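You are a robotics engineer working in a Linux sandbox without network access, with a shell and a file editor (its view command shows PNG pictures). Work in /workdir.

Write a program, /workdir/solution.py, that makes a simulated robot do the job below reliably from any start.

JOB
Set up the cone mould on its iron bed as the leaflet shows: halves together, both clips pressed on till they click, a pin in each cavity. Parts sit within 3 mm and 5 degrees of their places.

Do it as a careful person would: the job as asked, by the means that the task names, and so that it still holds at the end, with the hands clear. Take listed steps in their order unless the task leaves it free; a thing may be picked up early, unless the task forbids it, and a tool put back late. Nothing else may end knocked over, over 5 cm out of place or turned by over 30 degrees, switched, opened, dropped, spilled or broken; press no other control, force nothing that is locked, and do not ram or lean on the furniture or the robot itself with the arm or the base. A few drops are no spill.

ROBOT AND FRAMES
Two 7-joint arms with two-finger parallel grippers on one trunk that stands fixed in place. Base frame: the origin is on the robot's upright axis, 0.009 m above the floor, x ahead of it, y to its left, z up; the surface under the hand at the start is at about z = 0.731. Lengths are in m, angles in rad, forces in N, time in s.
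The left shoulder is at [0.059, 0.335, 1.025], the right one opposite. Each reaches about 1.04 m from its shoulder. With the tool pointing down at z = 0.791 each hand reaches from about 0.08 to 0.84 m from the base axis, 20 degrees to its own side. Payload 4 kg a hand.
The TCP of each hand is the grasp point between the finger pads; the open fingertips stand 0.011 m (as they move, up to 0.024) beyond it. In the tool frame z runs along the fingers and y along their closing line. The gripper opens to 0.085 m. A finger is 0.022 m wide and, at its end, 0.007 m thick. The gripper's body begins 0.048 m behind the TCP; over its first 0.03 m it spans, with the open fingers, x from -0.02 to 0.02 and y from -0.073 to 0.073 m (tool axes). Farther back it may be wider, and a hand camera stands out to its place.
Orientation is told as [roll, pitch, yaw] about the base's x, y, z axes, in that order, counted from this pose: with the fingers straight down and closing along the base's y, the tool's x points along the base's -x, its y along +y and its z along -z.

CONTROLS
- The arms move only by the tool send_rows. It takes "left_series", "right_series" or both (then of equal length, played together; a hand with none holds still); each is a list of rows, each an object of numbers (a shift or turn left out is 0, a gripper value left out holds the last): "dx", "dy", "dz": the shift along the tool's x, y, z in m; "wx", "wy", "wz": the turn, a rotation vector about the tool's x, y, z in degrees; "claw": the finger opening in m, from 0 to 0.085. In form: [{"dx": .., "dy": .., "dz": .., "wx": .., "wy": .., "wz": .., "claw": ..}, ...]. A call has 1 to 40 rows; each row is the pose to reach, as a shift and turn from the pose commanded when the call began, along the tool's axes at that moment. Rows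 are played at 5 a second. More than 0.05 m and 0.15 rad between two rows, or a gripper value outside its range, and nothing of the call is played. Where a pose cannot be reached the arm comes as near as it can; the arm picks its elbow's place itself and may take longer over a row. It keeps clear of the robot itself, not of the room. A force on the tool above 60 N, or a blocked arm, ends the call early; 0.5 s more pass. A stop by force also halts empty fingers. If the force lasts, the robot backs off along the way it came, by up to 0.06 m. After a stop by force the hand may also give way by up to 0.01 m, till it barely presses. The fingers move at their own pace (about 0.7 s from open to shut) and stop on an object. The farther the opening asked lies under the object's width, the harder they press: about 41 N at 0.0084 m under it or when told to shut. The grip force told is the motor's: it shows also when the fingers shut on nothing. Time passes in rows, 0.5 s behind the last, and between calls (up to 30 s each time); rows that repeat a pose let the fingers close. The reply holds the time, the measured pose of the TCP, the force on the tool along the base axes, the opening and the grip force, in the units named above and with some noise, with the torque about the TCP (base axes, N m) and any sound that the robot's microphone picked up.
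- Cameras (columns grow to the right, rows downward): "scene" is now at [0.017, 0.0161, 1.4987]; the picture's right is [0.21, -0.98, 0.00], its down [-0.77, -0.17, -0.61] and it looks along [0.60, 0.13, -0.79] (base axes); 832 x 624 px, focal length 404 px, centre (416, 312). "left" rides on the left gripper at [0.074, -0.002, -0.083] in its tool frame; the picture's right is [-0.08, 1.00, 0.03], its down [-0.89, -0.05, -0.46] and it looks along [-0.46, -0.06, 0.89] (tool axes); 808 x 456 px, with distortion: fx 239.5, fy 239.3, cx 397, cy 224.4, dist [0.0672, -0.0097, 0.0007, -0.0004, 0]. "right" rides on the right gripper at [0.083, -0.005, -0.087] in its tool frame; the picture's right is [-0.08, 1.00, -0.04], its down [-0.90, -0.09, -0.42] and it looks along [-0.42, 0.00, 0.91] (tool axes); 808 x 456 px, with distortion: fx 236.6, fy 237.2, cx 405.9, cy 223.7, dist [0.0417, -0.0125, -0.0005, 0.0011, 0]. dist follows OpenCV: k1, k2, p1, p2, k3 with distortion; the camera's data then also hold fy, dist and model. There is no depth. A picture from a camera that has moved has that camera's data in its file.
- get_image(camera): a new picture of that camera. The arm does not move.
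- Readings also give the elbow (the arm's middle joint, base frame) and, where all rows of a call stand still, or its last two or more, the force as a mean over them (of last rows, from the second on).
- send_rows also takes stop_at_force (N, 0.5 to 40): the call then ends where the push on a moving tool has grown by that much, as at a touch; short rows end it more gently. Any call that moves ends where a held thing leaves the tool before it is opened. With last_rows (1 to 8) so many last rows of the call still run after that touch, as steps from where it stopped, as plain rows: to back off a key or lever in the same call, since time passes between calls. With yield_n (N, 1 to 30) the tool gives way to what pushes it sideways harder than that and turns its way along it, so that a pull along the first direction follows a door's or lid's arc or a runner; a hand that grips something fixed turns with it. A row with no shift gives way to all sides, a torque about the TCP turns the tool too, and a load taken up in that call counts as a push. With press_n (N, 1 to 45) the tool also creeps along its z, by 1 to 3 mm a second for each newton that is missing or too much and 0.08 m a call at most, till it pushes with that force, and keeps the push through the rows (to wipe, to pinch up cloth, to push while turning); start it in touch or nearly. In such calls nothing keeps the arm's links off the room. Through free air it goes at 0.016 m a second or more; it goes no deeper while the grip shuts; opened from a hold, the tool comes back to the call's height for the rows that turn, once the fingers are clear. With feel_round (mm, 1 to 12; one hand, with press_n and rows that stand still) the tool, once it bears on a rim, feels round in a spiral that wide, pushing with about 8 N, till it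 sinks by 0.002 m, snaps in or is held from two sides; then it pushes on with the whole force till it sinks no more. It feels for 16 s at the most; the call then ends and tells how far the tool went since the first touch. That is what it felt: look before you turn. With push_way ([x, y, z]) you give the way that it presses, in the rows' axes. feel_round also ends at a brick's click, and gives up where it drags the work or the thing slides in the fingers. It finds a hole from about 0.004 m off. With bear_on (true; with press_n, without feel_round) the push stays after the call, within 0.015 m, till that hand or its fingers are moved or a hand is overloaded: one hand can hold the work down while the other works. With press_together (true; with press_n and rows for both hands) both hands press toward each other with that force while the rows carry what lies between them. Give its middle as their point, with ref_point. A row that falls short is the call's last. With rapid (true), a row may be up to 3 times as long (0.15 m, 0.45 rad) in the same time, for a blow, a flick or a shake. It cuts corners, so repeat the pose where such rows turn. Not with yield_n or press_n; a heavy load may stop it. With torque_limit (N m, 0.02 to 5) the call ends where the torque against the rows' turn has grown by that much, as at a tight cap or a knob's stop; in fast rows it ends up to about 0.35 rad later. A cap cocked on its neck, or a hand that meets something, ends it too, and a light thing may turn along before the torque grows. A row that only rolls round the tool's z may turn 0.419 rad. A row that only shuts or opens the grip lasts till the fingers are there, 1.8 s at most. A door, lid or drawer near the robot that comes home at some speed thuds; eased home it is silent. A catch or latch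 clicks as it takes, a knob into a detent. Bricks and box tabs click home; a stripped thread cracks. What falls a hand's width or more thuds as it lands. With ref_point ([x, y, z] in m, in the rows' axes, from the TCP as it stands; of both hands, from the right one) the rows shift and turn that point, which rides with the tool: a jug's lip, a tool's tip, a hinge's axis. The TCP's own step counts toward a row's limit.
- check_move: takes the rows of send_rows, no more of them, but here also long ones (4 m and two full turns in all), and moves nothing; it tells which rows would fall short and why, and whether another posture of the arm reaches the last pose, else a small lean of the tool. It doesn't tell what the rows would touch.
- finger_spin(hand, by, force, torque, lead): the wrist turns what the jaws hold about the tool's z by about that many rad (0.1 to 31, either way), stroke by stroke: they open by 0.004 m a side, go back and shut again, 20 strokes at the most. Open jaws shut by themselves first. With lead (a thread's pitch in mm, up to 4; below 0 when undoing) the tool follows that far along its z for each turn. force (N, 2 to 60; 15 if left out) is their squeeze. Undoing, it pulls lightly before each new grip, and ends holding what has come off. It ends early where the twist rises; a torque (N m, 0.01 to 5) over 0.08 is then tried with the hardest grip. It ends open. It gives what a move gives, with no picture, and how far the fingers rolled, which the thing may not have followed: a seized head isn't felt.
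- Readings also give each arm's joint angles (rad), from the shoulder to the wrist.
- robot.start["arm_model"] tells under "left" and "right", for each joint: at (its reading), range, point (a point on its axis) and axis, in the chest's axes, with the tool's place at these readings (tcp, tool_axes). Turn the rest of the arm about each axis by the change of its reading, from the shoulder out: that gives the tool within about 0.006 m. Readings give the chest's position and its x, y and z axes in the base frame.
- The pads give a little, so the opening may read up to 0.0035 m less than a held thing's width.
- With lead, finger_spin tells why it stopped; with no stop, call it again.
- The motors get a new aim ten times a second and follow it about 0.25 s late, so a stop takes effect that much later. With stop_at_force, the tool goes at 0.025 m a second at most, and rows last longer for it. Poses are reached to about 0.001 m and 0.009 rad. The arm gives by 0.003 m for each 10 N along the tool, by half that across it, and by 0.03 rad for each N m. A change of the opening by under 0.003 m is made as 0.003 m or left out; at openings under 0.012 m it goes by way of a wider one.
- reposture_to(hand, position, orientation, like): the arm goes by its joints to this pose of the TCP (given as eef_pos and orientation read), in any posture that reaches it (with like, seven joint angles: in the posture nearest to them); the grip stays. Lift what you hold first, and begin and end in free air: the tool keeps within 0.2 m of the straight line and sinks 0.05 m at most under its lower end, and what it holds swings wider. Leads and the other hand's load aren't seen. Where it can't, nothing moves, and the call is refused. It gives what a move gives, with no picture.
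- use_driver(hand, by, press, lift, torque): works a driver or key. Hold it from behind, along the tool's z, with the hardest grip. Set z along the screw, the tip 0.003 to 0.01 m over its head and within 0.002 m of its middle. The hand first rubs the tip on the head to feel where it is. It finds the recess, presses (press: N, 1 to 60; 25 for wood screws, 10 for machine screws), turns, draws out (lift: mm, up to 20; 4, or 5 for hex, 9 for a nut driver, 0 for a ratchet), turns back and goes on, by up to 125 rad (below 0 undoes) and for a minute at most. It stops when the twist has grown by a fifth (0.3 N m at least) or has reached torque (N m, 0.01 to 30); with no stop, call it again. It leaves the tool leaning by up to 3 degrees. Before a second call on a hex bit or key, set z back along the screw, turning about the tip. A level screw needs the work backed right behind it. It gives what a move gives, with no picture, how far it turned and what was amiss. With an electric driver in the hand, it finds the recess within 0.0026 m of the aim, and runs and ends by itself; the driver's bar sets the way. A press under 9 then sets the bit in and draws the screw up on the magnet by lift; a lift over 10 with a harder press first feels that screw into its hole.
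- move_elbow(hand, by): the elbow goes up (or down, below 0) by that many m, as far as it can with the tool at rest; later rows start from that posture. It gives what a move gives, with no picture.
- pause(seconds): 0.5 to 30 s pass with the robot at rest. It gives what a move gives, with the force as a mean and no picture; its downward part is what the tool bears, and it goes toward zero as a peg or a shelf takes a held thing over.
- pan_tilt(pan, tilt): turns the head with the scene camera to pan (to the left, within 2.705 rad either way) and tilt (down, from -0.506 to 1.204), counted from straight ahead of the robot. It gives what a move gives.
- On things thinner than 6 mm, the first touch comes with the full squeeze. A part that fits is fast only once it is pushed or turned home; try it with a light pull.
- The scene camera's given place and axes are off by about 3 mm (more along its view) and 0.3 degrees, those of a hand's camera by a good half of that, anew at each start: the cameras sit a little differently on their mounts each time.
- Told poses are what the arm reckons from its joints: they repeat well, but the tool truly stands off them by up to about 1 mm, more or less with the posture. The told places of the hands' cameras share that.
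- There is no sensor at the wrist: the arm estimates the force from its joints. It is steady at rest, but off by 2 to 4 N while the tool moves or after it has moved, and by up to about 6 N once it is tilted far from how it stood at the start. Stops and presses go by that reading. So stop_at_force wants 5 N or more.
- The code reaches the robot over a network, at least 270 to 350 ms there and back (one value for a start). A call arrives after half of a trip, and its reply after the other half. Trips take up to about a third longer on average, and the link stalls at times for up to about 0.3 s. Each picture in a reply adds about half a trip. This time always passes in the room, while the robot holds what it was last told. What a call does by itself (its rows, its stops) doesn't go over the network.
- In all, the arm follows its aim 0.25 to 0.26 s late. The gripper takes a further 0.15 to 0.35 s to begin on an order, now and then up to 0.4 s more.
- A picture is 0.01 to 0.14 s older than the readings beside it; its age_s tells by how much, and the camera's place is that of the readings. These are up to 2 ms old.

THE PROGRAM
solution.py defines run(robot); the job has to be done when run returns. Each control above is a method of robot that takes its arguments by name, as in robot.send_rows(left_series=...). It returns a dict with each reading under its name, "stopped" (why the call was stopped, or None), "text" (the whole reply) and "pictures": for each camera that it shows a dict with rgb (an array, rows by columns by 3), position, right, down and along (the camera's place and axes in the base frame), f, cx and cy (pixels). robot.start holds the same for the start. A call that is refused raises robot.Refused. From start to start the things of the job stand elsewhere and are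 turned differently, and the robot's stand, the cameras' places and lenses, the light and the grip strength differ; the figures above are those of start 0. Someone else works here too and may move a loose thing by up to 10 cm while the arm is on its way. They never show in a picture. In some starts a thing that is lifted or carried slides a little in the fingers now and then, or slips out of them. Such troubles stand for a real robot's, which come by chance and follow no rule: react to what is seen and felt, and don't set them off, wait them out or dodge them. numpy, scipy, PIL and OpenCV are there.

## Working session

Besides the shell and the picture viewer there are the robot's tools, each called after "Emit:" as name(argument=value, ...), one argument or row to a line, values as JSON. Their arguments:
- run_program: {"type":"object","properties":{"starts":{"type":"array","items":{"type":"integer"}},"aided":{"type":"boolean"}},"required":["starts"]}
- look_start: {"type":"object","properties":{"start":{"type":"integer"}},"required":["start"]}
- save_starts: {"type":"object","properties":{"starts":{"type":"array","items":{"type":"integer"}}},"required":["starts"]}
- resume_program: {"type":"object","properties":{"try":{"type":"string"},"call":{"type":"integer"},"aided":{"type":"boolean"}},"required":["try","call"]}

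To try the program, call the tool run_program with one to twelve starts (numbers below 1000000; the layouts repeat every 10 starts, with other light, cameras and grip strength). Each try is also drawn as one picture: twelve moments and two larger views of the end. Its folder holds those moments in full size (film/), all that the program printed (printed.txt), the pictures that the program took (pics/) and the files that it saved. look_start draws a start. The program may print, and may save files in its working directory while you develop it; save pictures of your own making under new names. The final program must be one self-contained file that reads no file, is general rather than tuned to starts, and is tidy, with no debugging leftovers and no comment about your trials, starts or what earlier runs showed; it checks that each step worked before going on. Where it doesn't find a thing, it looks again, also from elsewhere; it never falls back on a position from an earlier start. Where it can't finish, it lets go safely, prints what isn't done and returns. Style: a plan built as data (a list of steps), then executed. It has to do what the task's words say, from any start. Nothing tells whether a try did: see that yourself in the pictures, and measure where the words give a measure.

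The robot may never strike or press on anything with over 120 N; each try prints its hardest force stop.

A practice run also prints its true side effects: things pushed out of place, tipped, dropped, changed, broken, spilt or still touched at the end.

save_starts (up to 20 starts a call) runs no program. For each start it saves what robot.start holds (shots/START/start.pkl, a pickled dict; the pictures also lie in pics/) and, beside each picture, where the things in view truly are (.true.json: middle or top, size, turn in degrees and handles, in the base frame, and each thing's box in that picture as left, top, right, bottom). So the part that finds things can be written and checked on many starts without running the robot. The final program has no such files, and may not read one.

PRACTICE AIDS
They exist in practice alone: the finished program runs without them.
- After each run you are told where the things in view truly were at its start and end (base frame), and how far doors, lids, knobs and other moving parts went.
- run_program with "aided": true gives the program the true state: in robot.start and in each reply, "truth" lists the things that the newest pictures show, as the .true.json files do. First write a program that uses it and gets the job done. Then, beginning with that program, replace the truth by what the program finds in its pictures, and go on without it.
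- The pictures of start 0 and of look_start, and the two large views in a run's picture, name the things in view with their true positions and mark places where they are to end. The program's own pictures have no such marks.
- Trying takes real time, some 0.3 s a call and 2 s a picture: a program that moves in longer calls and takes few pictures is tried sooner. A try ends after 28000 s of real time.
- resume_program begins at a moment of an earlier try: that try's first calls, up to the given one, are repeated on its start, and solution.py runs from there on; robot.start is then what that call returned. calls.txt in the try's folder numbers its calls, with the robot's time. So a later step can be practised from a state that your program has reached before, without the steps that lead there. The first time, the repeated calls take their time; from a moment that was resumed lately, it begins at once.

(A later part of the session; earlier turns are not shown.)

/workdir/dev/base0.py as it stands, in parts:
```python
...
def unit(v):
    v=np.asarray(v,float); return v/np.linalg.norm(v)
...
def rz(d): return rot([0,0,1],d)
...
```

Emit:
run_program(
  starts=[15],
  aided=true,
)

```text
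start 15: the program ran to its end; ended at 67 s after 38 calls; force stops 0; side effects: none; picture: runs/003_start15/film.png
truly, at the start (base frame, m): dark mould half middle [0.633, 0.272, 0.754], turned -31.0 degrees; pale mould half middle [0.515, -0.151, 0.754], turned 89.0 degrees; piercing pin middle [0.67, -0.1, 0.746], turned -15.0 degrees; piercing pin middle [0.733, -0.048, 0.746], turned -51.0 degrees; piercing pin middle [0.827, 0.187, 0.746], turned -128.0 degrees; piercing pin middle [0.423, -0.069, 0.746], turned -53.0 degrees; red spring clip middle [0.688, -0.221, 0.739], turned 145.0 degrees; red spring clip middle [0.606, -0.335, 0.739], turned -82.0 degrees; ring burr middle [0.469, -0.508, 0.743], turned -100.0 degrees; mould leaflet middle [0.883, -0.16, 0.864], turned -96.0 degrees; burr spindle middle [0.639, -0.541, 0.807], turned -96.0 degrees
truly, at the end (base frame, m): dark mould half middle [0.633, 0.272, 0.754], turned -31.0 degrees; pale mould half middle [0.515, -0.151, 0.754], turned 89.0 degrees; piercing pin middle [0.67, -0.1, 0.746], turned -15.0 degrees; piercing pin middle [0.733, -0.048, 0.746], turned -51.0 degrees; piercing pin middle [0.827, 0.187, 0.746], turned -128.0 degrees; piercing pin middle [0.423, -0.069, 0.746], turned -53.0 degrees; red spring clip middle [0.688, -0.221, 0.739], turned 145.0 degrees; red spring clip middle [0.606, -0.335, 0.739], turned -82.0 degrees; mould leaflet middle [0.883, -0.16, 0.864], turned -96.0 degrees; ring burr middle [0.469, -0.508, 0.743], turned -100.0 degrees; burr spindle middle [0.639, -0.541, 0.807], turned -96.0 degrees
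.0851 0.1 None [] 1.6s None
shot clip1 right 1.0s None
move right [ 0.5 -0.2  0.9] err [-0.8 -0.3  0.4] [ 0.11 -0.29  0.  ] F [-0.1, -1.0, 0.8] w 0.0851 0.2 None [] 1.3s None
move right [ 0.508  -0.1507  0.8746] err [-0.  -0.2  0.3] [-0.16 -0.11 -0.35] F [0.0, 0.9, 3.1] w 0.0851 0.0 None [] 0.8s None
shot pale0 right 0.8s None
move right [ 0.5745 -0.1507  0.8379] err [-0.4 -0.1 -0.4] [ 0.11  0.13 -0.03] F [0.0, 0.1, 0.6] w 0.0851 0.1 None [] 1.0s None
shot pale1 right 1.1s None
{'stopped': None, 'text': 'right hand would fall short: row 1, 2 (row 1: joint 4 at its end (1 is at the shoulder); short by 0.48 m and 0.0 rad; another posture of the arm reaches the last pose)', 'right hand would fall short': 'row 1, 2 (row 1: joint 4 at its end (1 is at the shoulder); short by 0.48 m and 0.0 rad; another posture of the arm reaches the last pose)', 'truth': [{'name': 'dark mould half', 'centre': [0.633, 0.272, 0.754], 'size': [0.171, 0.029, 0.046], 'yaw': -31.0, 'tilt': 0, 'foot_top_z': [0.731, 0.777]}, {'name': 'pale mould half', 'centre': [0.515, -0.151, 0.754], 'size': [0.171, 0.02, 0.046], 'yaw': 89.0, 'tilt': 0, 'foot_top_z': [0.731, 0.777]}, {'name': 'piercing pin', 'centre': [0.67, -0.1, 0.746], 'size': [0.026, 0.025, 0.071], 'yaw': -15.0, 'tilt': 103, 'foot_top_z': [0.725, 0.766]}, {'name': 'piercing pin', 'centre': [0.733, -0.048, 0.746], 'size': [0.026, 0.025, 0.071], 'yaw': -51.0, 'tilt': 103, 'foot_top_z': [0.725, 0.766]}, {'name': 'piercing pin', 'centre': [0.827, 0.187, 0.746], 'size': [0.026, 0.025, 0.071], 'yaw': -128.0, 'tilt': 103, 'foot_top_z': [0.725, 0.766]}, {'name': 'piercing pin', 'centre': [0.423, -0.069, 0.746], 'size': [0.026, 0.025, 0.071], 'yaw': -53.0, 'tilt': 103, 'foot_top_z': [0.725, 0.766]}, {'name': 'red spring clip', 'centre': [0.688, -0.221,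 0.739], 'size': [0.016, 0.052, 0.033], 'yaw': 145.0, 'tilt': 90, 'foot_top_z': [0.731, 0.747]}, {'name': 'red spring clip', 'centre': [0.606, -0.335, 0.739], 'size': [0.016, 0.052, 0.033], 'yaw': -82.0, 'tilt': 90, 'foot_top_z': [0.731, 0.747]}, {'name': 'mould leaflet', 'centre': [0.883, -0.16, 0.864], 'size': [0.421, 0.193, 0.266], 'yaw': -96.0, 'tilt': 0, 'foot_top_z': [0.731, 0.997]}, {'name': 'ring burr', 'centre': [0.469, -0.508, 0.743], 'size': [0.046, 0.046, 0.024], 'yaw': -100.0, 'tilt': 0, 'foot_top_z': [0.731, 0.754]}, {'name': 'burr spindle', 'centre': [0.639, -0.541, 0.807], 'size': [0.024, 0.024, 0.137], 'yaw': -96.0, 'tilt': 0, 'foot_top_z': [0.739, 0.876]}], 'pictures': {}}
```

```bash
cd /workdir; ls runs/003_start15 runs/003_start15/*/; sed -n '2,200p' runs/003_start15/printed.txt | cut -c1-400 | head -90; head -8 runs/003_start15/calls.txt | cut -c1-200
```

```text
runs/003_start15:
calls.txt
film
film.png
pics
printed.txt
shots.pkl
solution.py

runs/003_start15/film/:
00_0s.png
01_6s.png
02_11s.png
03_16s.png
04_23s.png
05_30s.png
06_45s.png
07_51s.png
08_52s.png
09_59s.png
10_66s.png
11_67s.png

runs/003_start15/pics/:
000_left.json
000_left.png
000_right.json
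000_right.png
000_scene.json
000_scene.png
004_left.json
004_left.png
006_left.json
006_left.png
009_left.json
009_left.png
011_left.json
011_left.png
016_left.json
016_left.png
018_left.json
018_left.png
020_left.json
020_left.png
024_left.json
024_left.png
027_left.json
027_left.png
031_left.json
031_left.png
033_left.json
033_left.png
036_scene.json
036_scene.png
038_right.json
038_right.png
041_right.json
041_right.png
044_right.json
044_right.png
047_right.json
047_right.png
['Refused', 'start']
move right [ 0.4  -0.5   1.05] err [0.4 1.  0. ] [ 0.   -0.11  0.11] F [0.6, -1.3, 0.4] w 0.0851 0.0 None [] 1.4s None
time: 3.3
left_eef_pos: [0.4922, 0.2305, 1.0269]
left_orientation: [0.0, -0.002, 0.0]
left_contact_force: [1.3, -1.0, -0.1]
left_torque: [0.15, 0.13, 0.05]
left_width: 0.0851
left_grasp_force: 0.0
left_joint angles: [-0.307, 0.457, -0.817, 1.484, 0.337, 1.344, 2.608]
left_elbow: [0.2309, 0.392, 1.404]
right_eef_pos: [0.4004, -0.499, 1.05]
right_orientation: [0.0, -0.002, 0.002]
right_contact_force: [0.6, -1.3, 0.4]
right_torque: [0.09, -0.02, 0.03]
right_width: 0.0851
right_grasp_force: 0.0
right_joint angles: [-1.375, 0.517, -1.414, 1.62, 0.513, 1.449, 3.061]
right_elbow: [0.0891, -0.531, 1.3939]
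right joints allow a turn about the tool's z of: [6.283, -0.524]
chest position: [-0.0002, 0.0, 1.0249]
chest axes: [[1.0, 0.0, 0.0], [0.0, 1.0, 0.0], [0.0, 0.0, 1.0]]
head pan, tilt: [-0.072, 0.93]
{'stopped': None, 'time': 3.3, 'left_eef_pos': [0.4922, 0.2305, 1.0269], 'left_orientation': [0.0, -0.002, 0.0], 'left_contact_force': [1.3, -1.0, -0.1], 'left_torque': [0.15, 0.13, 0.05], 'left_width': 0.0851, 'left_grasp_force': 0.0, 'left_joint angles': [-0.307, 0.457, -0.817, 1.484, 0.337, 1.344, 2.608], 'left_elbow': [0.2309, 0.392, 1.404], 'right_eef_pos': [0.4004, -0.499, 1.05], 'right_orie
move left [ 0.6209 -0.0794  0.8445] err [-0.5 -0.2 -0.2] [0.11 0.   0.11] F [-0.3, 1.8, -1.1] w 0.0851 0.0 None [] 1.2s None
shot bed0 left 0.9s None
taken dict_keys(['stopped', 'text', 'taken', 'truth', 'pictures'])
move left [ 0.5722 -0.0794  0.8474] err [0.5 0.2 0.2] [-0.    0.02  0.17] F [1.1, 1.1, -2.4] w 0.0851 0.0 None [] 0.8s None
shot bed1 left 0.7s None
move left [ 0.6196 -0.0956  0.8445] err [-0.2  0.3 -0.4] [-0.04  0.16 -0.02] F [0.1, 0.9, -0.4] w 0.0851 0.0 None [] 1.1s None
shot bed2 left 0.8s None
move left [ 0.5844 -0.0541  0.8445] err [-0.2 -0.2 -0.5] [-0.    0.11  0.07] F [0.1, 1.9, -0.7] w 0.0851 0.0 None [] 1.8s None
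shot bed3 left 0.9s None
move left [ 0.6  -0.05  0.95] err [-0.2 -0.1 -0.6] [-0.29  0.23  0.12] F [-0.2, 0.9, -0.4] w 0.0851 0.1 None [] 1.9s None
move left [ 0.7952 -0.1944  0.8886] err [-7.7  6.4  2. ] [-0.29  1.51  0.01] F [-0.9, 0.2, -1.2] w 0.0851 0.1 None [] 1.3s None
shot leaf0 left 0.9s None
move left [ 0.8295 -0.2944  0.858 ] err [-42.2 105.2  31.3] [-0.37  1.51 -0.07] F [-1.1, 0.7, -0.4] w 0.0851 0.1 None [] 0.7s None
shot leaf1 left 0.8s None
move left [ 0.7989 -0.1944  0.9675] err [0.1 0.  1.1] [ 0.16 -0.12 -0.05] F [1.9, -0.6, -2.3] w 0.0851 0.1 None [] 0.8s None
shot leaf2 left 0.8s None
move left [ 0.6  -0.05  0.95] err [ 0.1 -0.1  0.2] [-0.12 -0.29 -0.29] F [-1.4, 1.4, 0.7] w 0.0851 0.0 None [] 1.6s None
move left [ 0.4685 -0.0634  0.7963] err [ 1.2  0.2 -0.1] [ 0.06 -0.4  -0.23] F [0.5, 0.1, 0.1] w 0.0851 0.0 None [] 1.1s None
shot pin0 left 0.8s None
move left [ 0.3912 -0.0361  0.7963] err [ 0.9  0.8 -0.7] [ 0.16 -0.02 -0.09] F [-1.6, -1.1, -1.2] w 0.0851 0.0 None [] 2.4s None
shot pin1 left 1.0s None
move left [0.5 0.1 0.9] err [ 1.1  0.1 -0.5] [ 0.11 -0.17 -0.17] F [-0.5, -0.6, -1.9] w 0.0851 0.0 None [] 2.2s None
move left [0.6241 0.268  0.8725] err [1.1 0.  1.1] [ 0.01 -0.32 -0.03] F [-1.8, 0.2, -1.2] w 0.0851 0.1 None [] 1.3s None
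shot dark0 left 1.0s None
move left [0.6578 0.3241 0.8368] err [ 2.1 -0.7  1.3] [ 0.19 -0.11 -0.21] F [-1.6, -0.9, 0.4] w 0.0851 0.0 None [] 0.9s None
shot dark1 left 0.8s None
move left [0.4  0.45 1.05] err [ 2.  -5.6  0.1] [ 0.11 -0.12 -1.09] F [3.5, -12.0, -5.2] w 0.0835 0.1 None [] 1.6s None
shot scene scene 1.0s None
move right [ 0.665  -0.3347  0.7779] err [ 0.  -1.5  0.7] [0.   0.01 0.  ] F [0.3, 0.0, 1.1] w 0.0851 0.1 None [] 2.0s None
shot clip0 right 0.9s None
move right [ 0.6057 -0.2975  0.7993] err [ 37.2 -23.1 -13.6] [-12.36  12.24 -54.93] F [0.9, -0.4, 2.1] w 0.0851 0.1 None [] 1.6s None
shot clip1 right 1.0s None
move right [ 0.5 -0.2  0.9] err [-0.8 -0.3  0.4] [ 0.11 -0.29  0.  ] F [-0.1, -1.0, 0.8] w 0.0851 0.2 None [] 1.3s None
move right [ 0.508  -0.1507  0.8746] err [-0.  -0.2  0.3] [-0.16 -0.11 -0.35] F [0.0, 0.9, 3.1] w 0.0851 0.0 None [] 0.8s None
shot pale0 right 0.8s None
move right [ 0.5745 -0.1507  0.8379] err [-0.4 -0.1 -0.4] [ 0.11  0.13 -0.03] F [0.0, 0.1, 0.6] w 0.0851 0.1 None [] 1.0s None
shot pale1 right 1.1s None
{'stopped': None, 'text': 'right hand would fall short: row 1, 2 (row 1: joint 4 at its end (1 is at the shoulder); short by 0.48 m and 0.0 rad; another posture of the arm reaches the last pose)', 'right hand would fall short': 'row 1, 2 (row 1: joint 4 at its end (1 is at the shoulder); short by 0.48 m and 0.0 rad; another posture of the arm reaches the last pose)', 'truth': [{'name': 'dark mould
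1 3.3 s send_rows
2 6.1 s send_rows
3 6.4 s get_image
4 8.4 s send_rows
5 8.7 s get_image
6 11.3 s send_rows
7 11.6 s get_image
8 16.2 s send_rows
```

```bash
cd /workdir; cat > dev/mont.py <<'E'
import sys,cv2,numpy as np
def mont(files,out,cols=2,scale=1.0):
    ims=[cv2.imread(f) if isinstance(f,str) else f for f in files]
    h=max(i.shape[0] for i in ims);w=max(i.shape[1] for i in ims)
    ims=[cv2.copyMakeBorder(i,0,h-i.shape[0],0,w-i.shape[1],cv2.BORDER_CONSTANT) for i in ims]
    while len(ims)%cols: ims.append(np.zeros_like(ims[0]))
    m=np.vstack([np.hstack(ims[i:i+cols]) for i in range(0,len(ims),cols)])
    if scale!=1: m=cv2.resize(m,None,fx=scale,fy=scale,interpolation=cv2.INTER_AREA if scale<1 else cv2.INTER_CUBIC)
    cv2.imwrite(out,m)
if __name__=='__main__':
    mont(sys.argv[4:],sys.argv[1],int(sys.argv[2]),float(sys.argv[3]))
E
P=runs/003_start15/pics; python3 dev/mont.py pics/a.png 2 1 $P/004_left.png $P/006_left.png $P/011_left.png $P/016_left.png $P/018_left.png $P/020_left.png;  python3 dev/mont.py pics/b.png 2 1 $P/024_left.png $P/027_left.png $P/031_left.png $P/033_left.png $P/038_right.png $P/041_right.png $P/044_right.png $P/047_right.png
```

```text
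(no output)
```

View /workdir/pics/a.png

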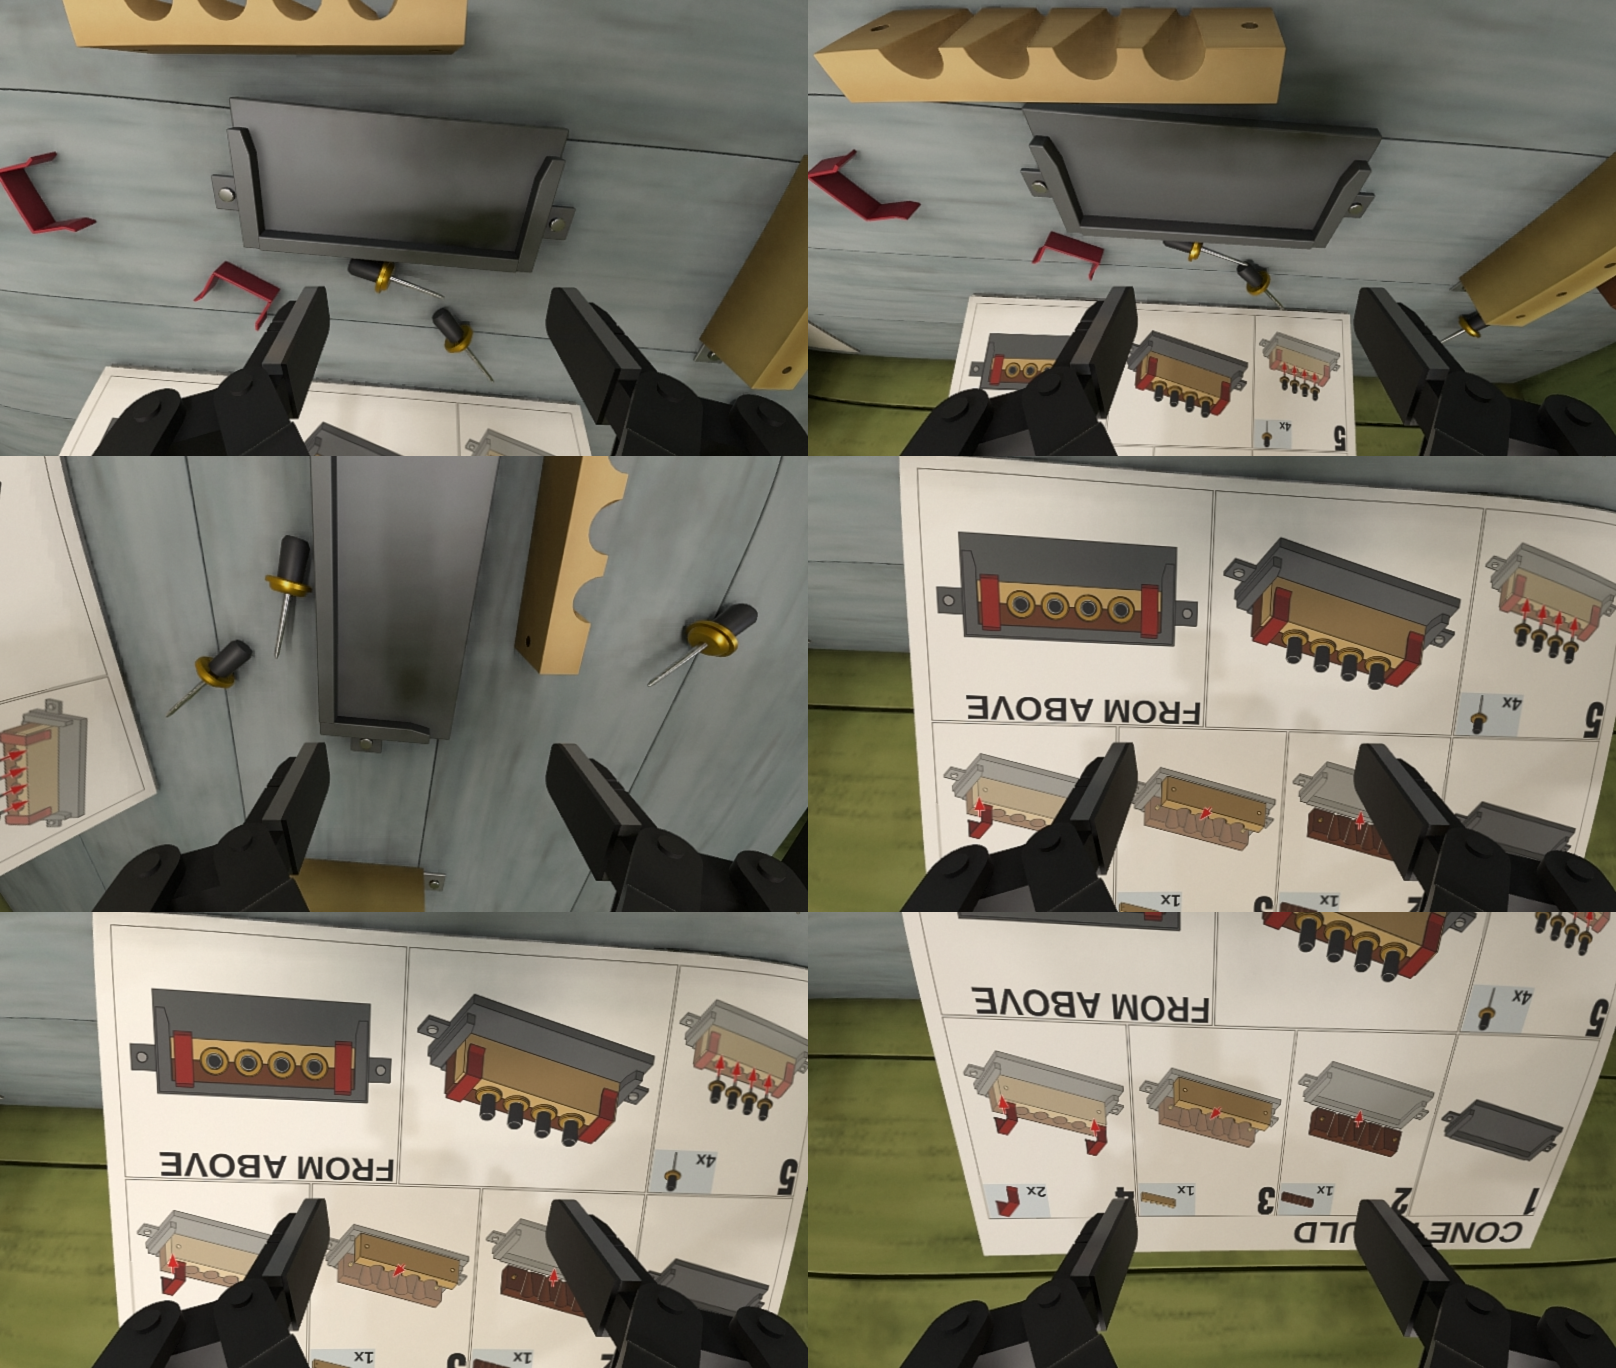

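View /workdir/pics/b.png

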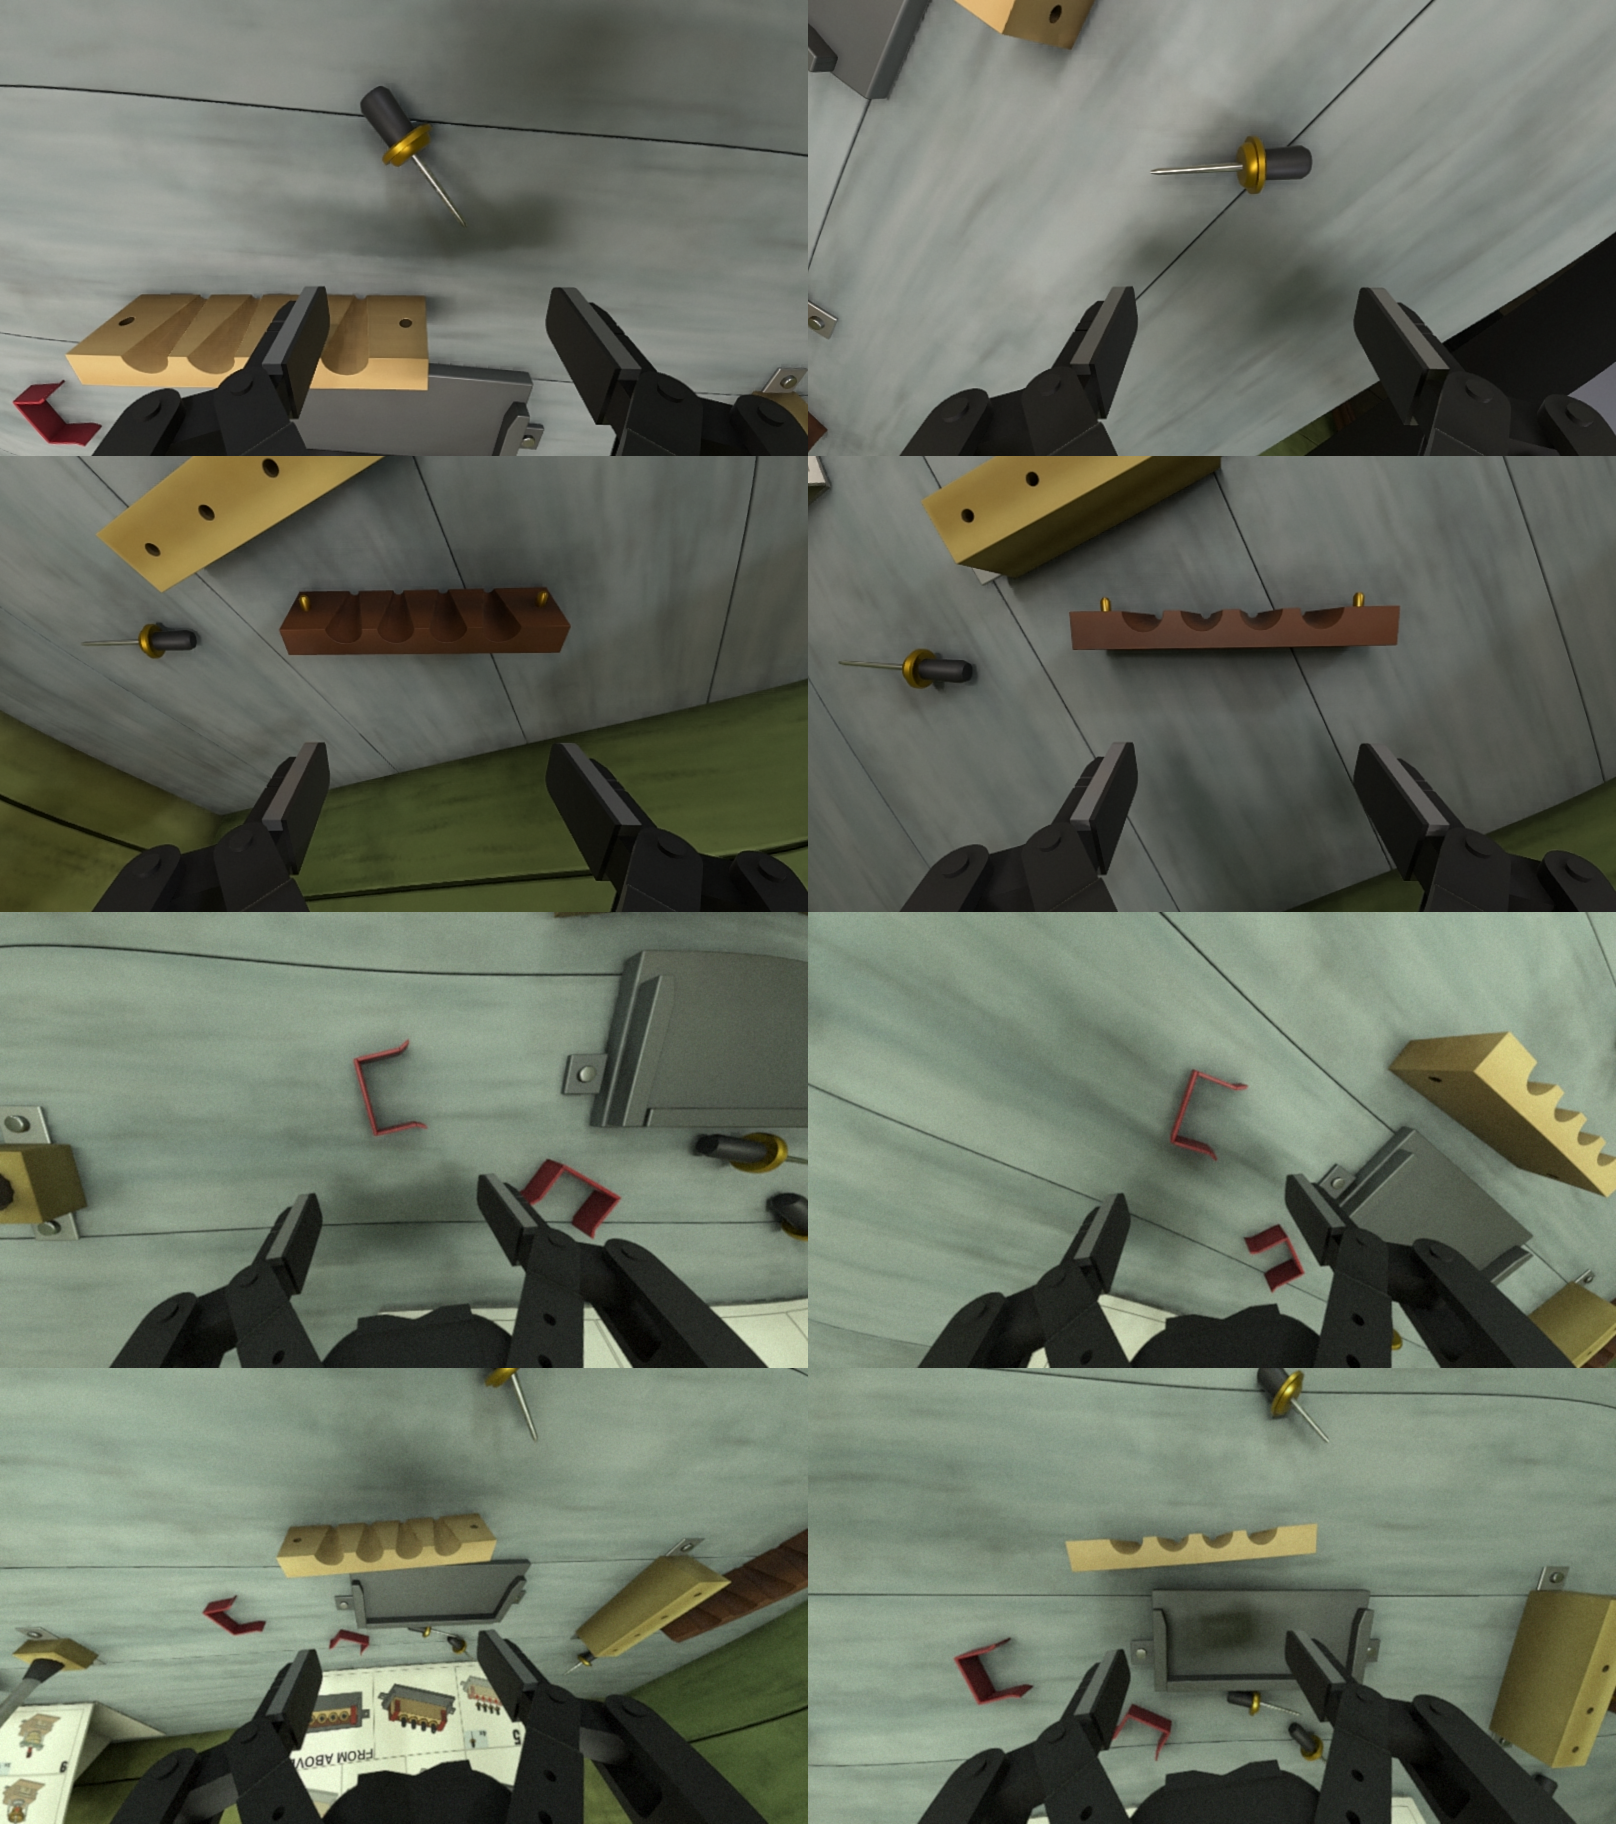

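```bash
cd /workdir; cat > dev/ex1.py <<'E'
import pickle,numpy as np,cv2,sys
sys.path.insert(0,'dev')
from base0 import *
from mont import mont
S={t:r['pictures'][c] for t,c,r in pickle.load(open('runs/003_start15/shots.pkl','rb'))}
def proj(c,P):
    Q=(P-c['position'])@np.array([c['right'],c['down'],c['along']]).T
    x=Q[...,0]/Q[...,2];y=Q[...,1]/Q[...,2]
    k1,k2,p1,p2,k3=c.get('dist',np.zeros(5));r=x*x+y*y;g=1+r*(k1+r*(k2+r*k3))
    return np.stack([c['f']*(x*g+2*p1*x*y+p2*(r+2*x*x))+c['cx'],c.get('fy',c['f'])*(y*g+p1*(r+2*y*y)+2*p2*x*y)+c['cy']],-1)
def ortho(c,o,u,v,w,h,res,grid=0.01):
    a,b=np.meshgrid(np.arange(-w/2,w/2,res),np.arange(-h/2,h/2,res))
    uv=proj(c,np.array(o)+a[...,None]*u+b[...,None]*v).astype(np.float32)
    im=cv2.remap(c['rgb'][...,::-1].copy(),uv[...,0],uv[...,1],cv2.INTER_CUBIC)
    im=(255*(im/255.)**0.7).astype(np.uint8)
    for i in range(-30,30):
        for j in range(-30,30):
            if grid: cv2.circle(im,(int(round((w/2+i*grid)/res)),int(round((h/2+j*grid)/res))),2 if i%5==0 and j%5==0 else 1,(255,255,0) if i or j else (0,0,255),-1)
    return im
if __name__=='__main__':
    for k in ['bed0','clip0']: print({a:b for a,b in S[k].items() if a!='rgb'})
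    c=S['leaf1']
    K=np.array([[c['f'],0,c['cx']],[0,c['fy'],c['cy']],[0,0,1]])
    pts=np.array([[152,76.5],[370.5,92],[367.5,190.5],[157.5,181.5]],np.float32)
    un=cv2.undistortPoints(pts[:,None],K,c['dist'],P=K)[:,0]
    H=cv2.getPerspectiveTransform(un,np.float32([[200,50],[1220,50],[1220,520],[200,520]]))
    a=cv2.warpPerspective(cv2.undistort(c['rgb'][...,::-1].copy(),K,c['dist']),H,(1400,560),flags=cv2.INTER_CUBIC)
    R=rz(-96)
    b=ortho(S['bed0'],[0.605,-0.095,0.739],R[:,0],-R[:,1],0.28,0.14,0.0002)
    mont([a,b],'pics/a.png',1)
E
python3 dev/ex1.py
```

```text
{'position': array([ 0.5408, -0.085 ,  0.9298]), 'right': array([ 0.0186,  0.9994, -0.0304]), 'down': array([ 0.9174, -0.0051,  0.398 ]), 'along': array([ 0.3975, -0.0352, -0.9168]), 'f': 305.3, 'cx': 404.2, 'cy': 218.4, 'fy': 305.2, 'dist': array([ 0.0543, -0.0296,  0.0003, -0.001 ,  0.    ]), 'model': 'radial', 'age_s': 0.048}
{'position': array([ 0.6082, -0.3368,  0.8809]), 'right': array([0.0894, 0.9939, 0.0639]), 'down': array([ 0.9736, -0.1008,  0.2049]), 'along': array([ 0.2101,  0.044 , -0.9767]), 'f': 223.9, 'cx': 400.1, 'cy': 231.7, 'fy': 223.2, 'dist': array([ 0.1   , -0.0222, -0.0007, -0.0015,  0.    ]), 'model': 'radial', 'age_s': 0.046}
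```

View /workdir/pics/a.png

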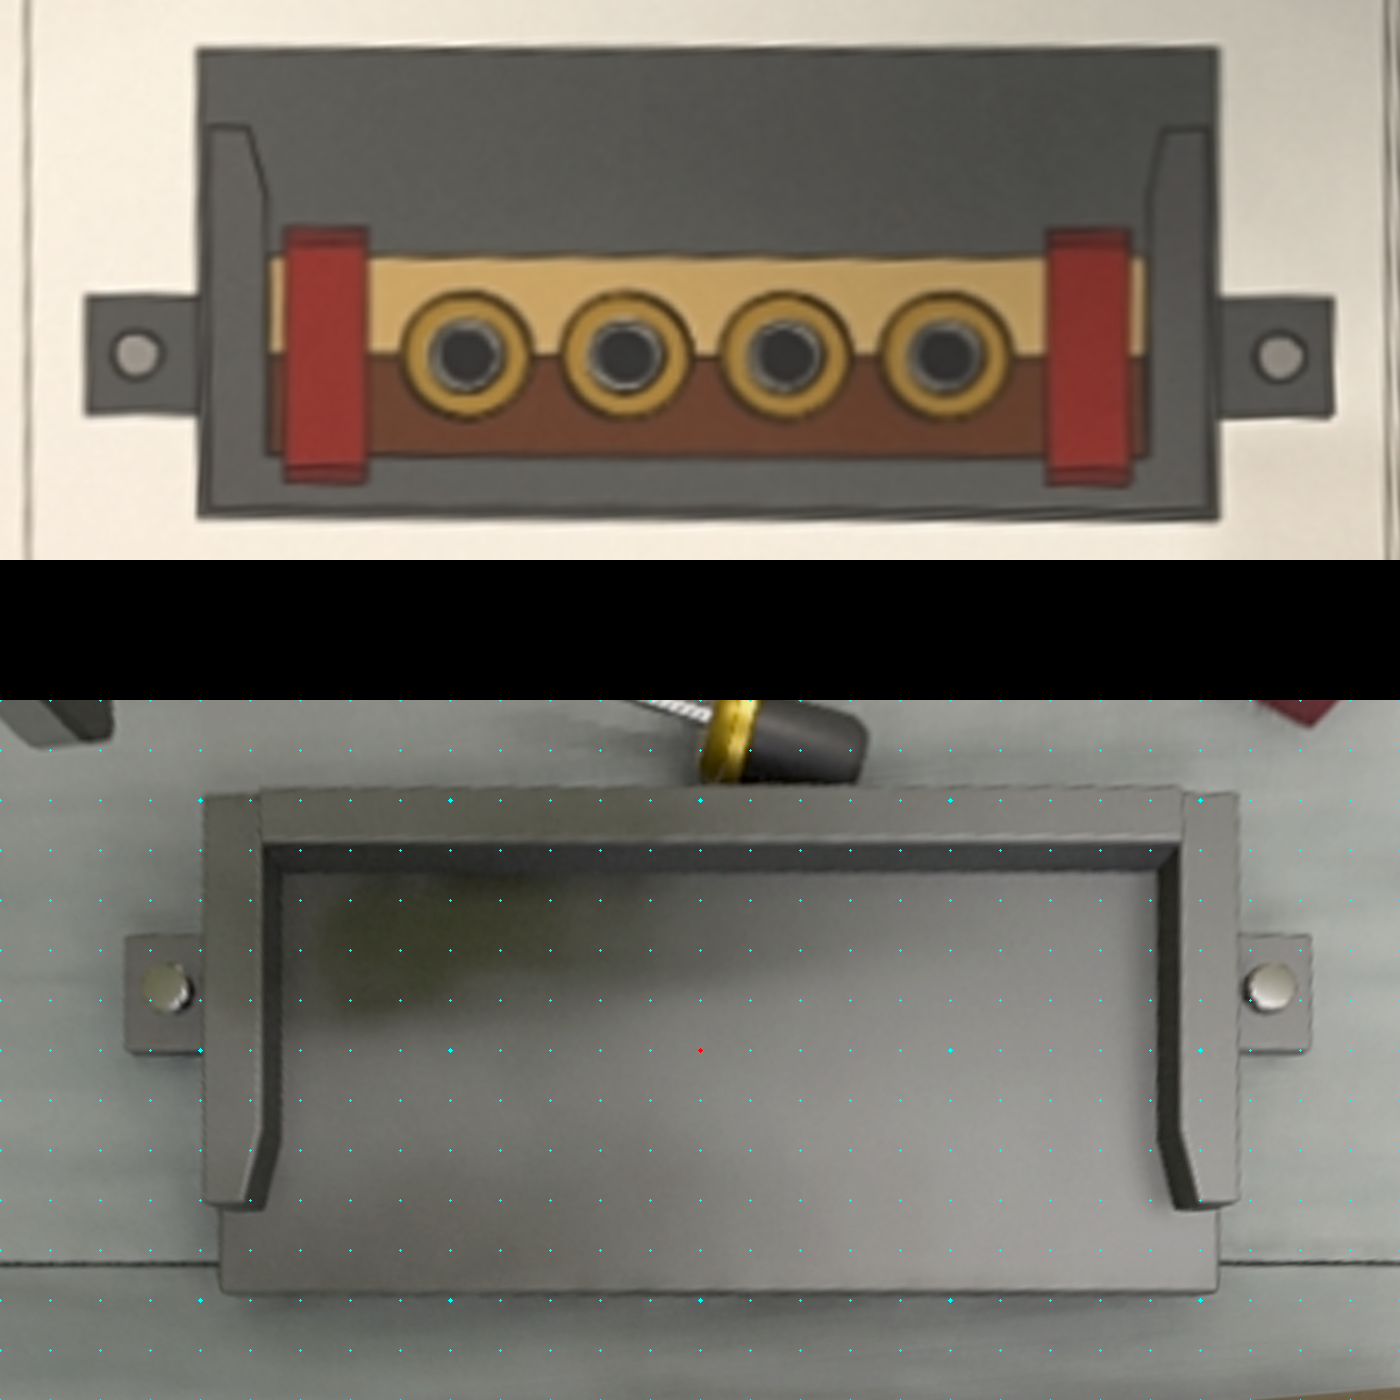

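```bash
cd /workdir; cat > dev/ex2.py <<'E'
from ex1 import *
d=rz(127-90)@np.array([1,0,0.]); ax=d*np.cos(np.radians(13))+np.array([0,0,1])*np.sin(np.radians(13)); n=np.cross([0,0,1],d)
c=np.array([0.423,-0.069,0.746])
v=unit(np.cross(ax,S['pin1']['position']-c))
a=ortho(S['pin1'],c,ax,v,0.09,0.04,0.00012,0.005)
v=unit(np.cross(ax,S['pin0']['position']-c))
b=ortho(S['pin0'],c,ax,v,0.09,0.04,0.00012,0.005)
R=rz(-82)
c1=ortho(S['clip0'],[0.606,-0.335,0.747],R[:,1],R[:,0],0.09,0.04,0.00012,0.005)
c2=ortho(S['clip0'],[0.606,-0.335,0.747],R[:,0],R[:,1],0.09,0.04,0.00012,0.005)
R=rz(89)
p=ortho(S['pin0'],np.array([0.515,-0.151,0.754])+0.01*R[:,1],R[:,0],-R[:,2],0.18,0.06,0.00012)
R=rz(-31)
q=ortho(S['dark1'],[0.633,0.272,0.777],R[:,0],-R[:,1],0.18,0.04,0.00012)
cv2.imwrite('pics/a.png',np.vstack([np.hstack([a,b]),np.hstack([c1,c2]),p,q]))
mont([cv2.resize(S[k]['rgb'][250:,170:720,::-1],None,fx=2.6,fy=2.6,interpolation=cv2.INTER_CUBIC) for k in['pin1','clip0']],'pics/b.png',1)
im=cv2.imread('pics/b.png');cv2.imwrite('pics/b.png',(255*(im/255.)**0.55).astype(np.uint8))
E
python3 dev/ex2.py
```

```text
(no output)
```

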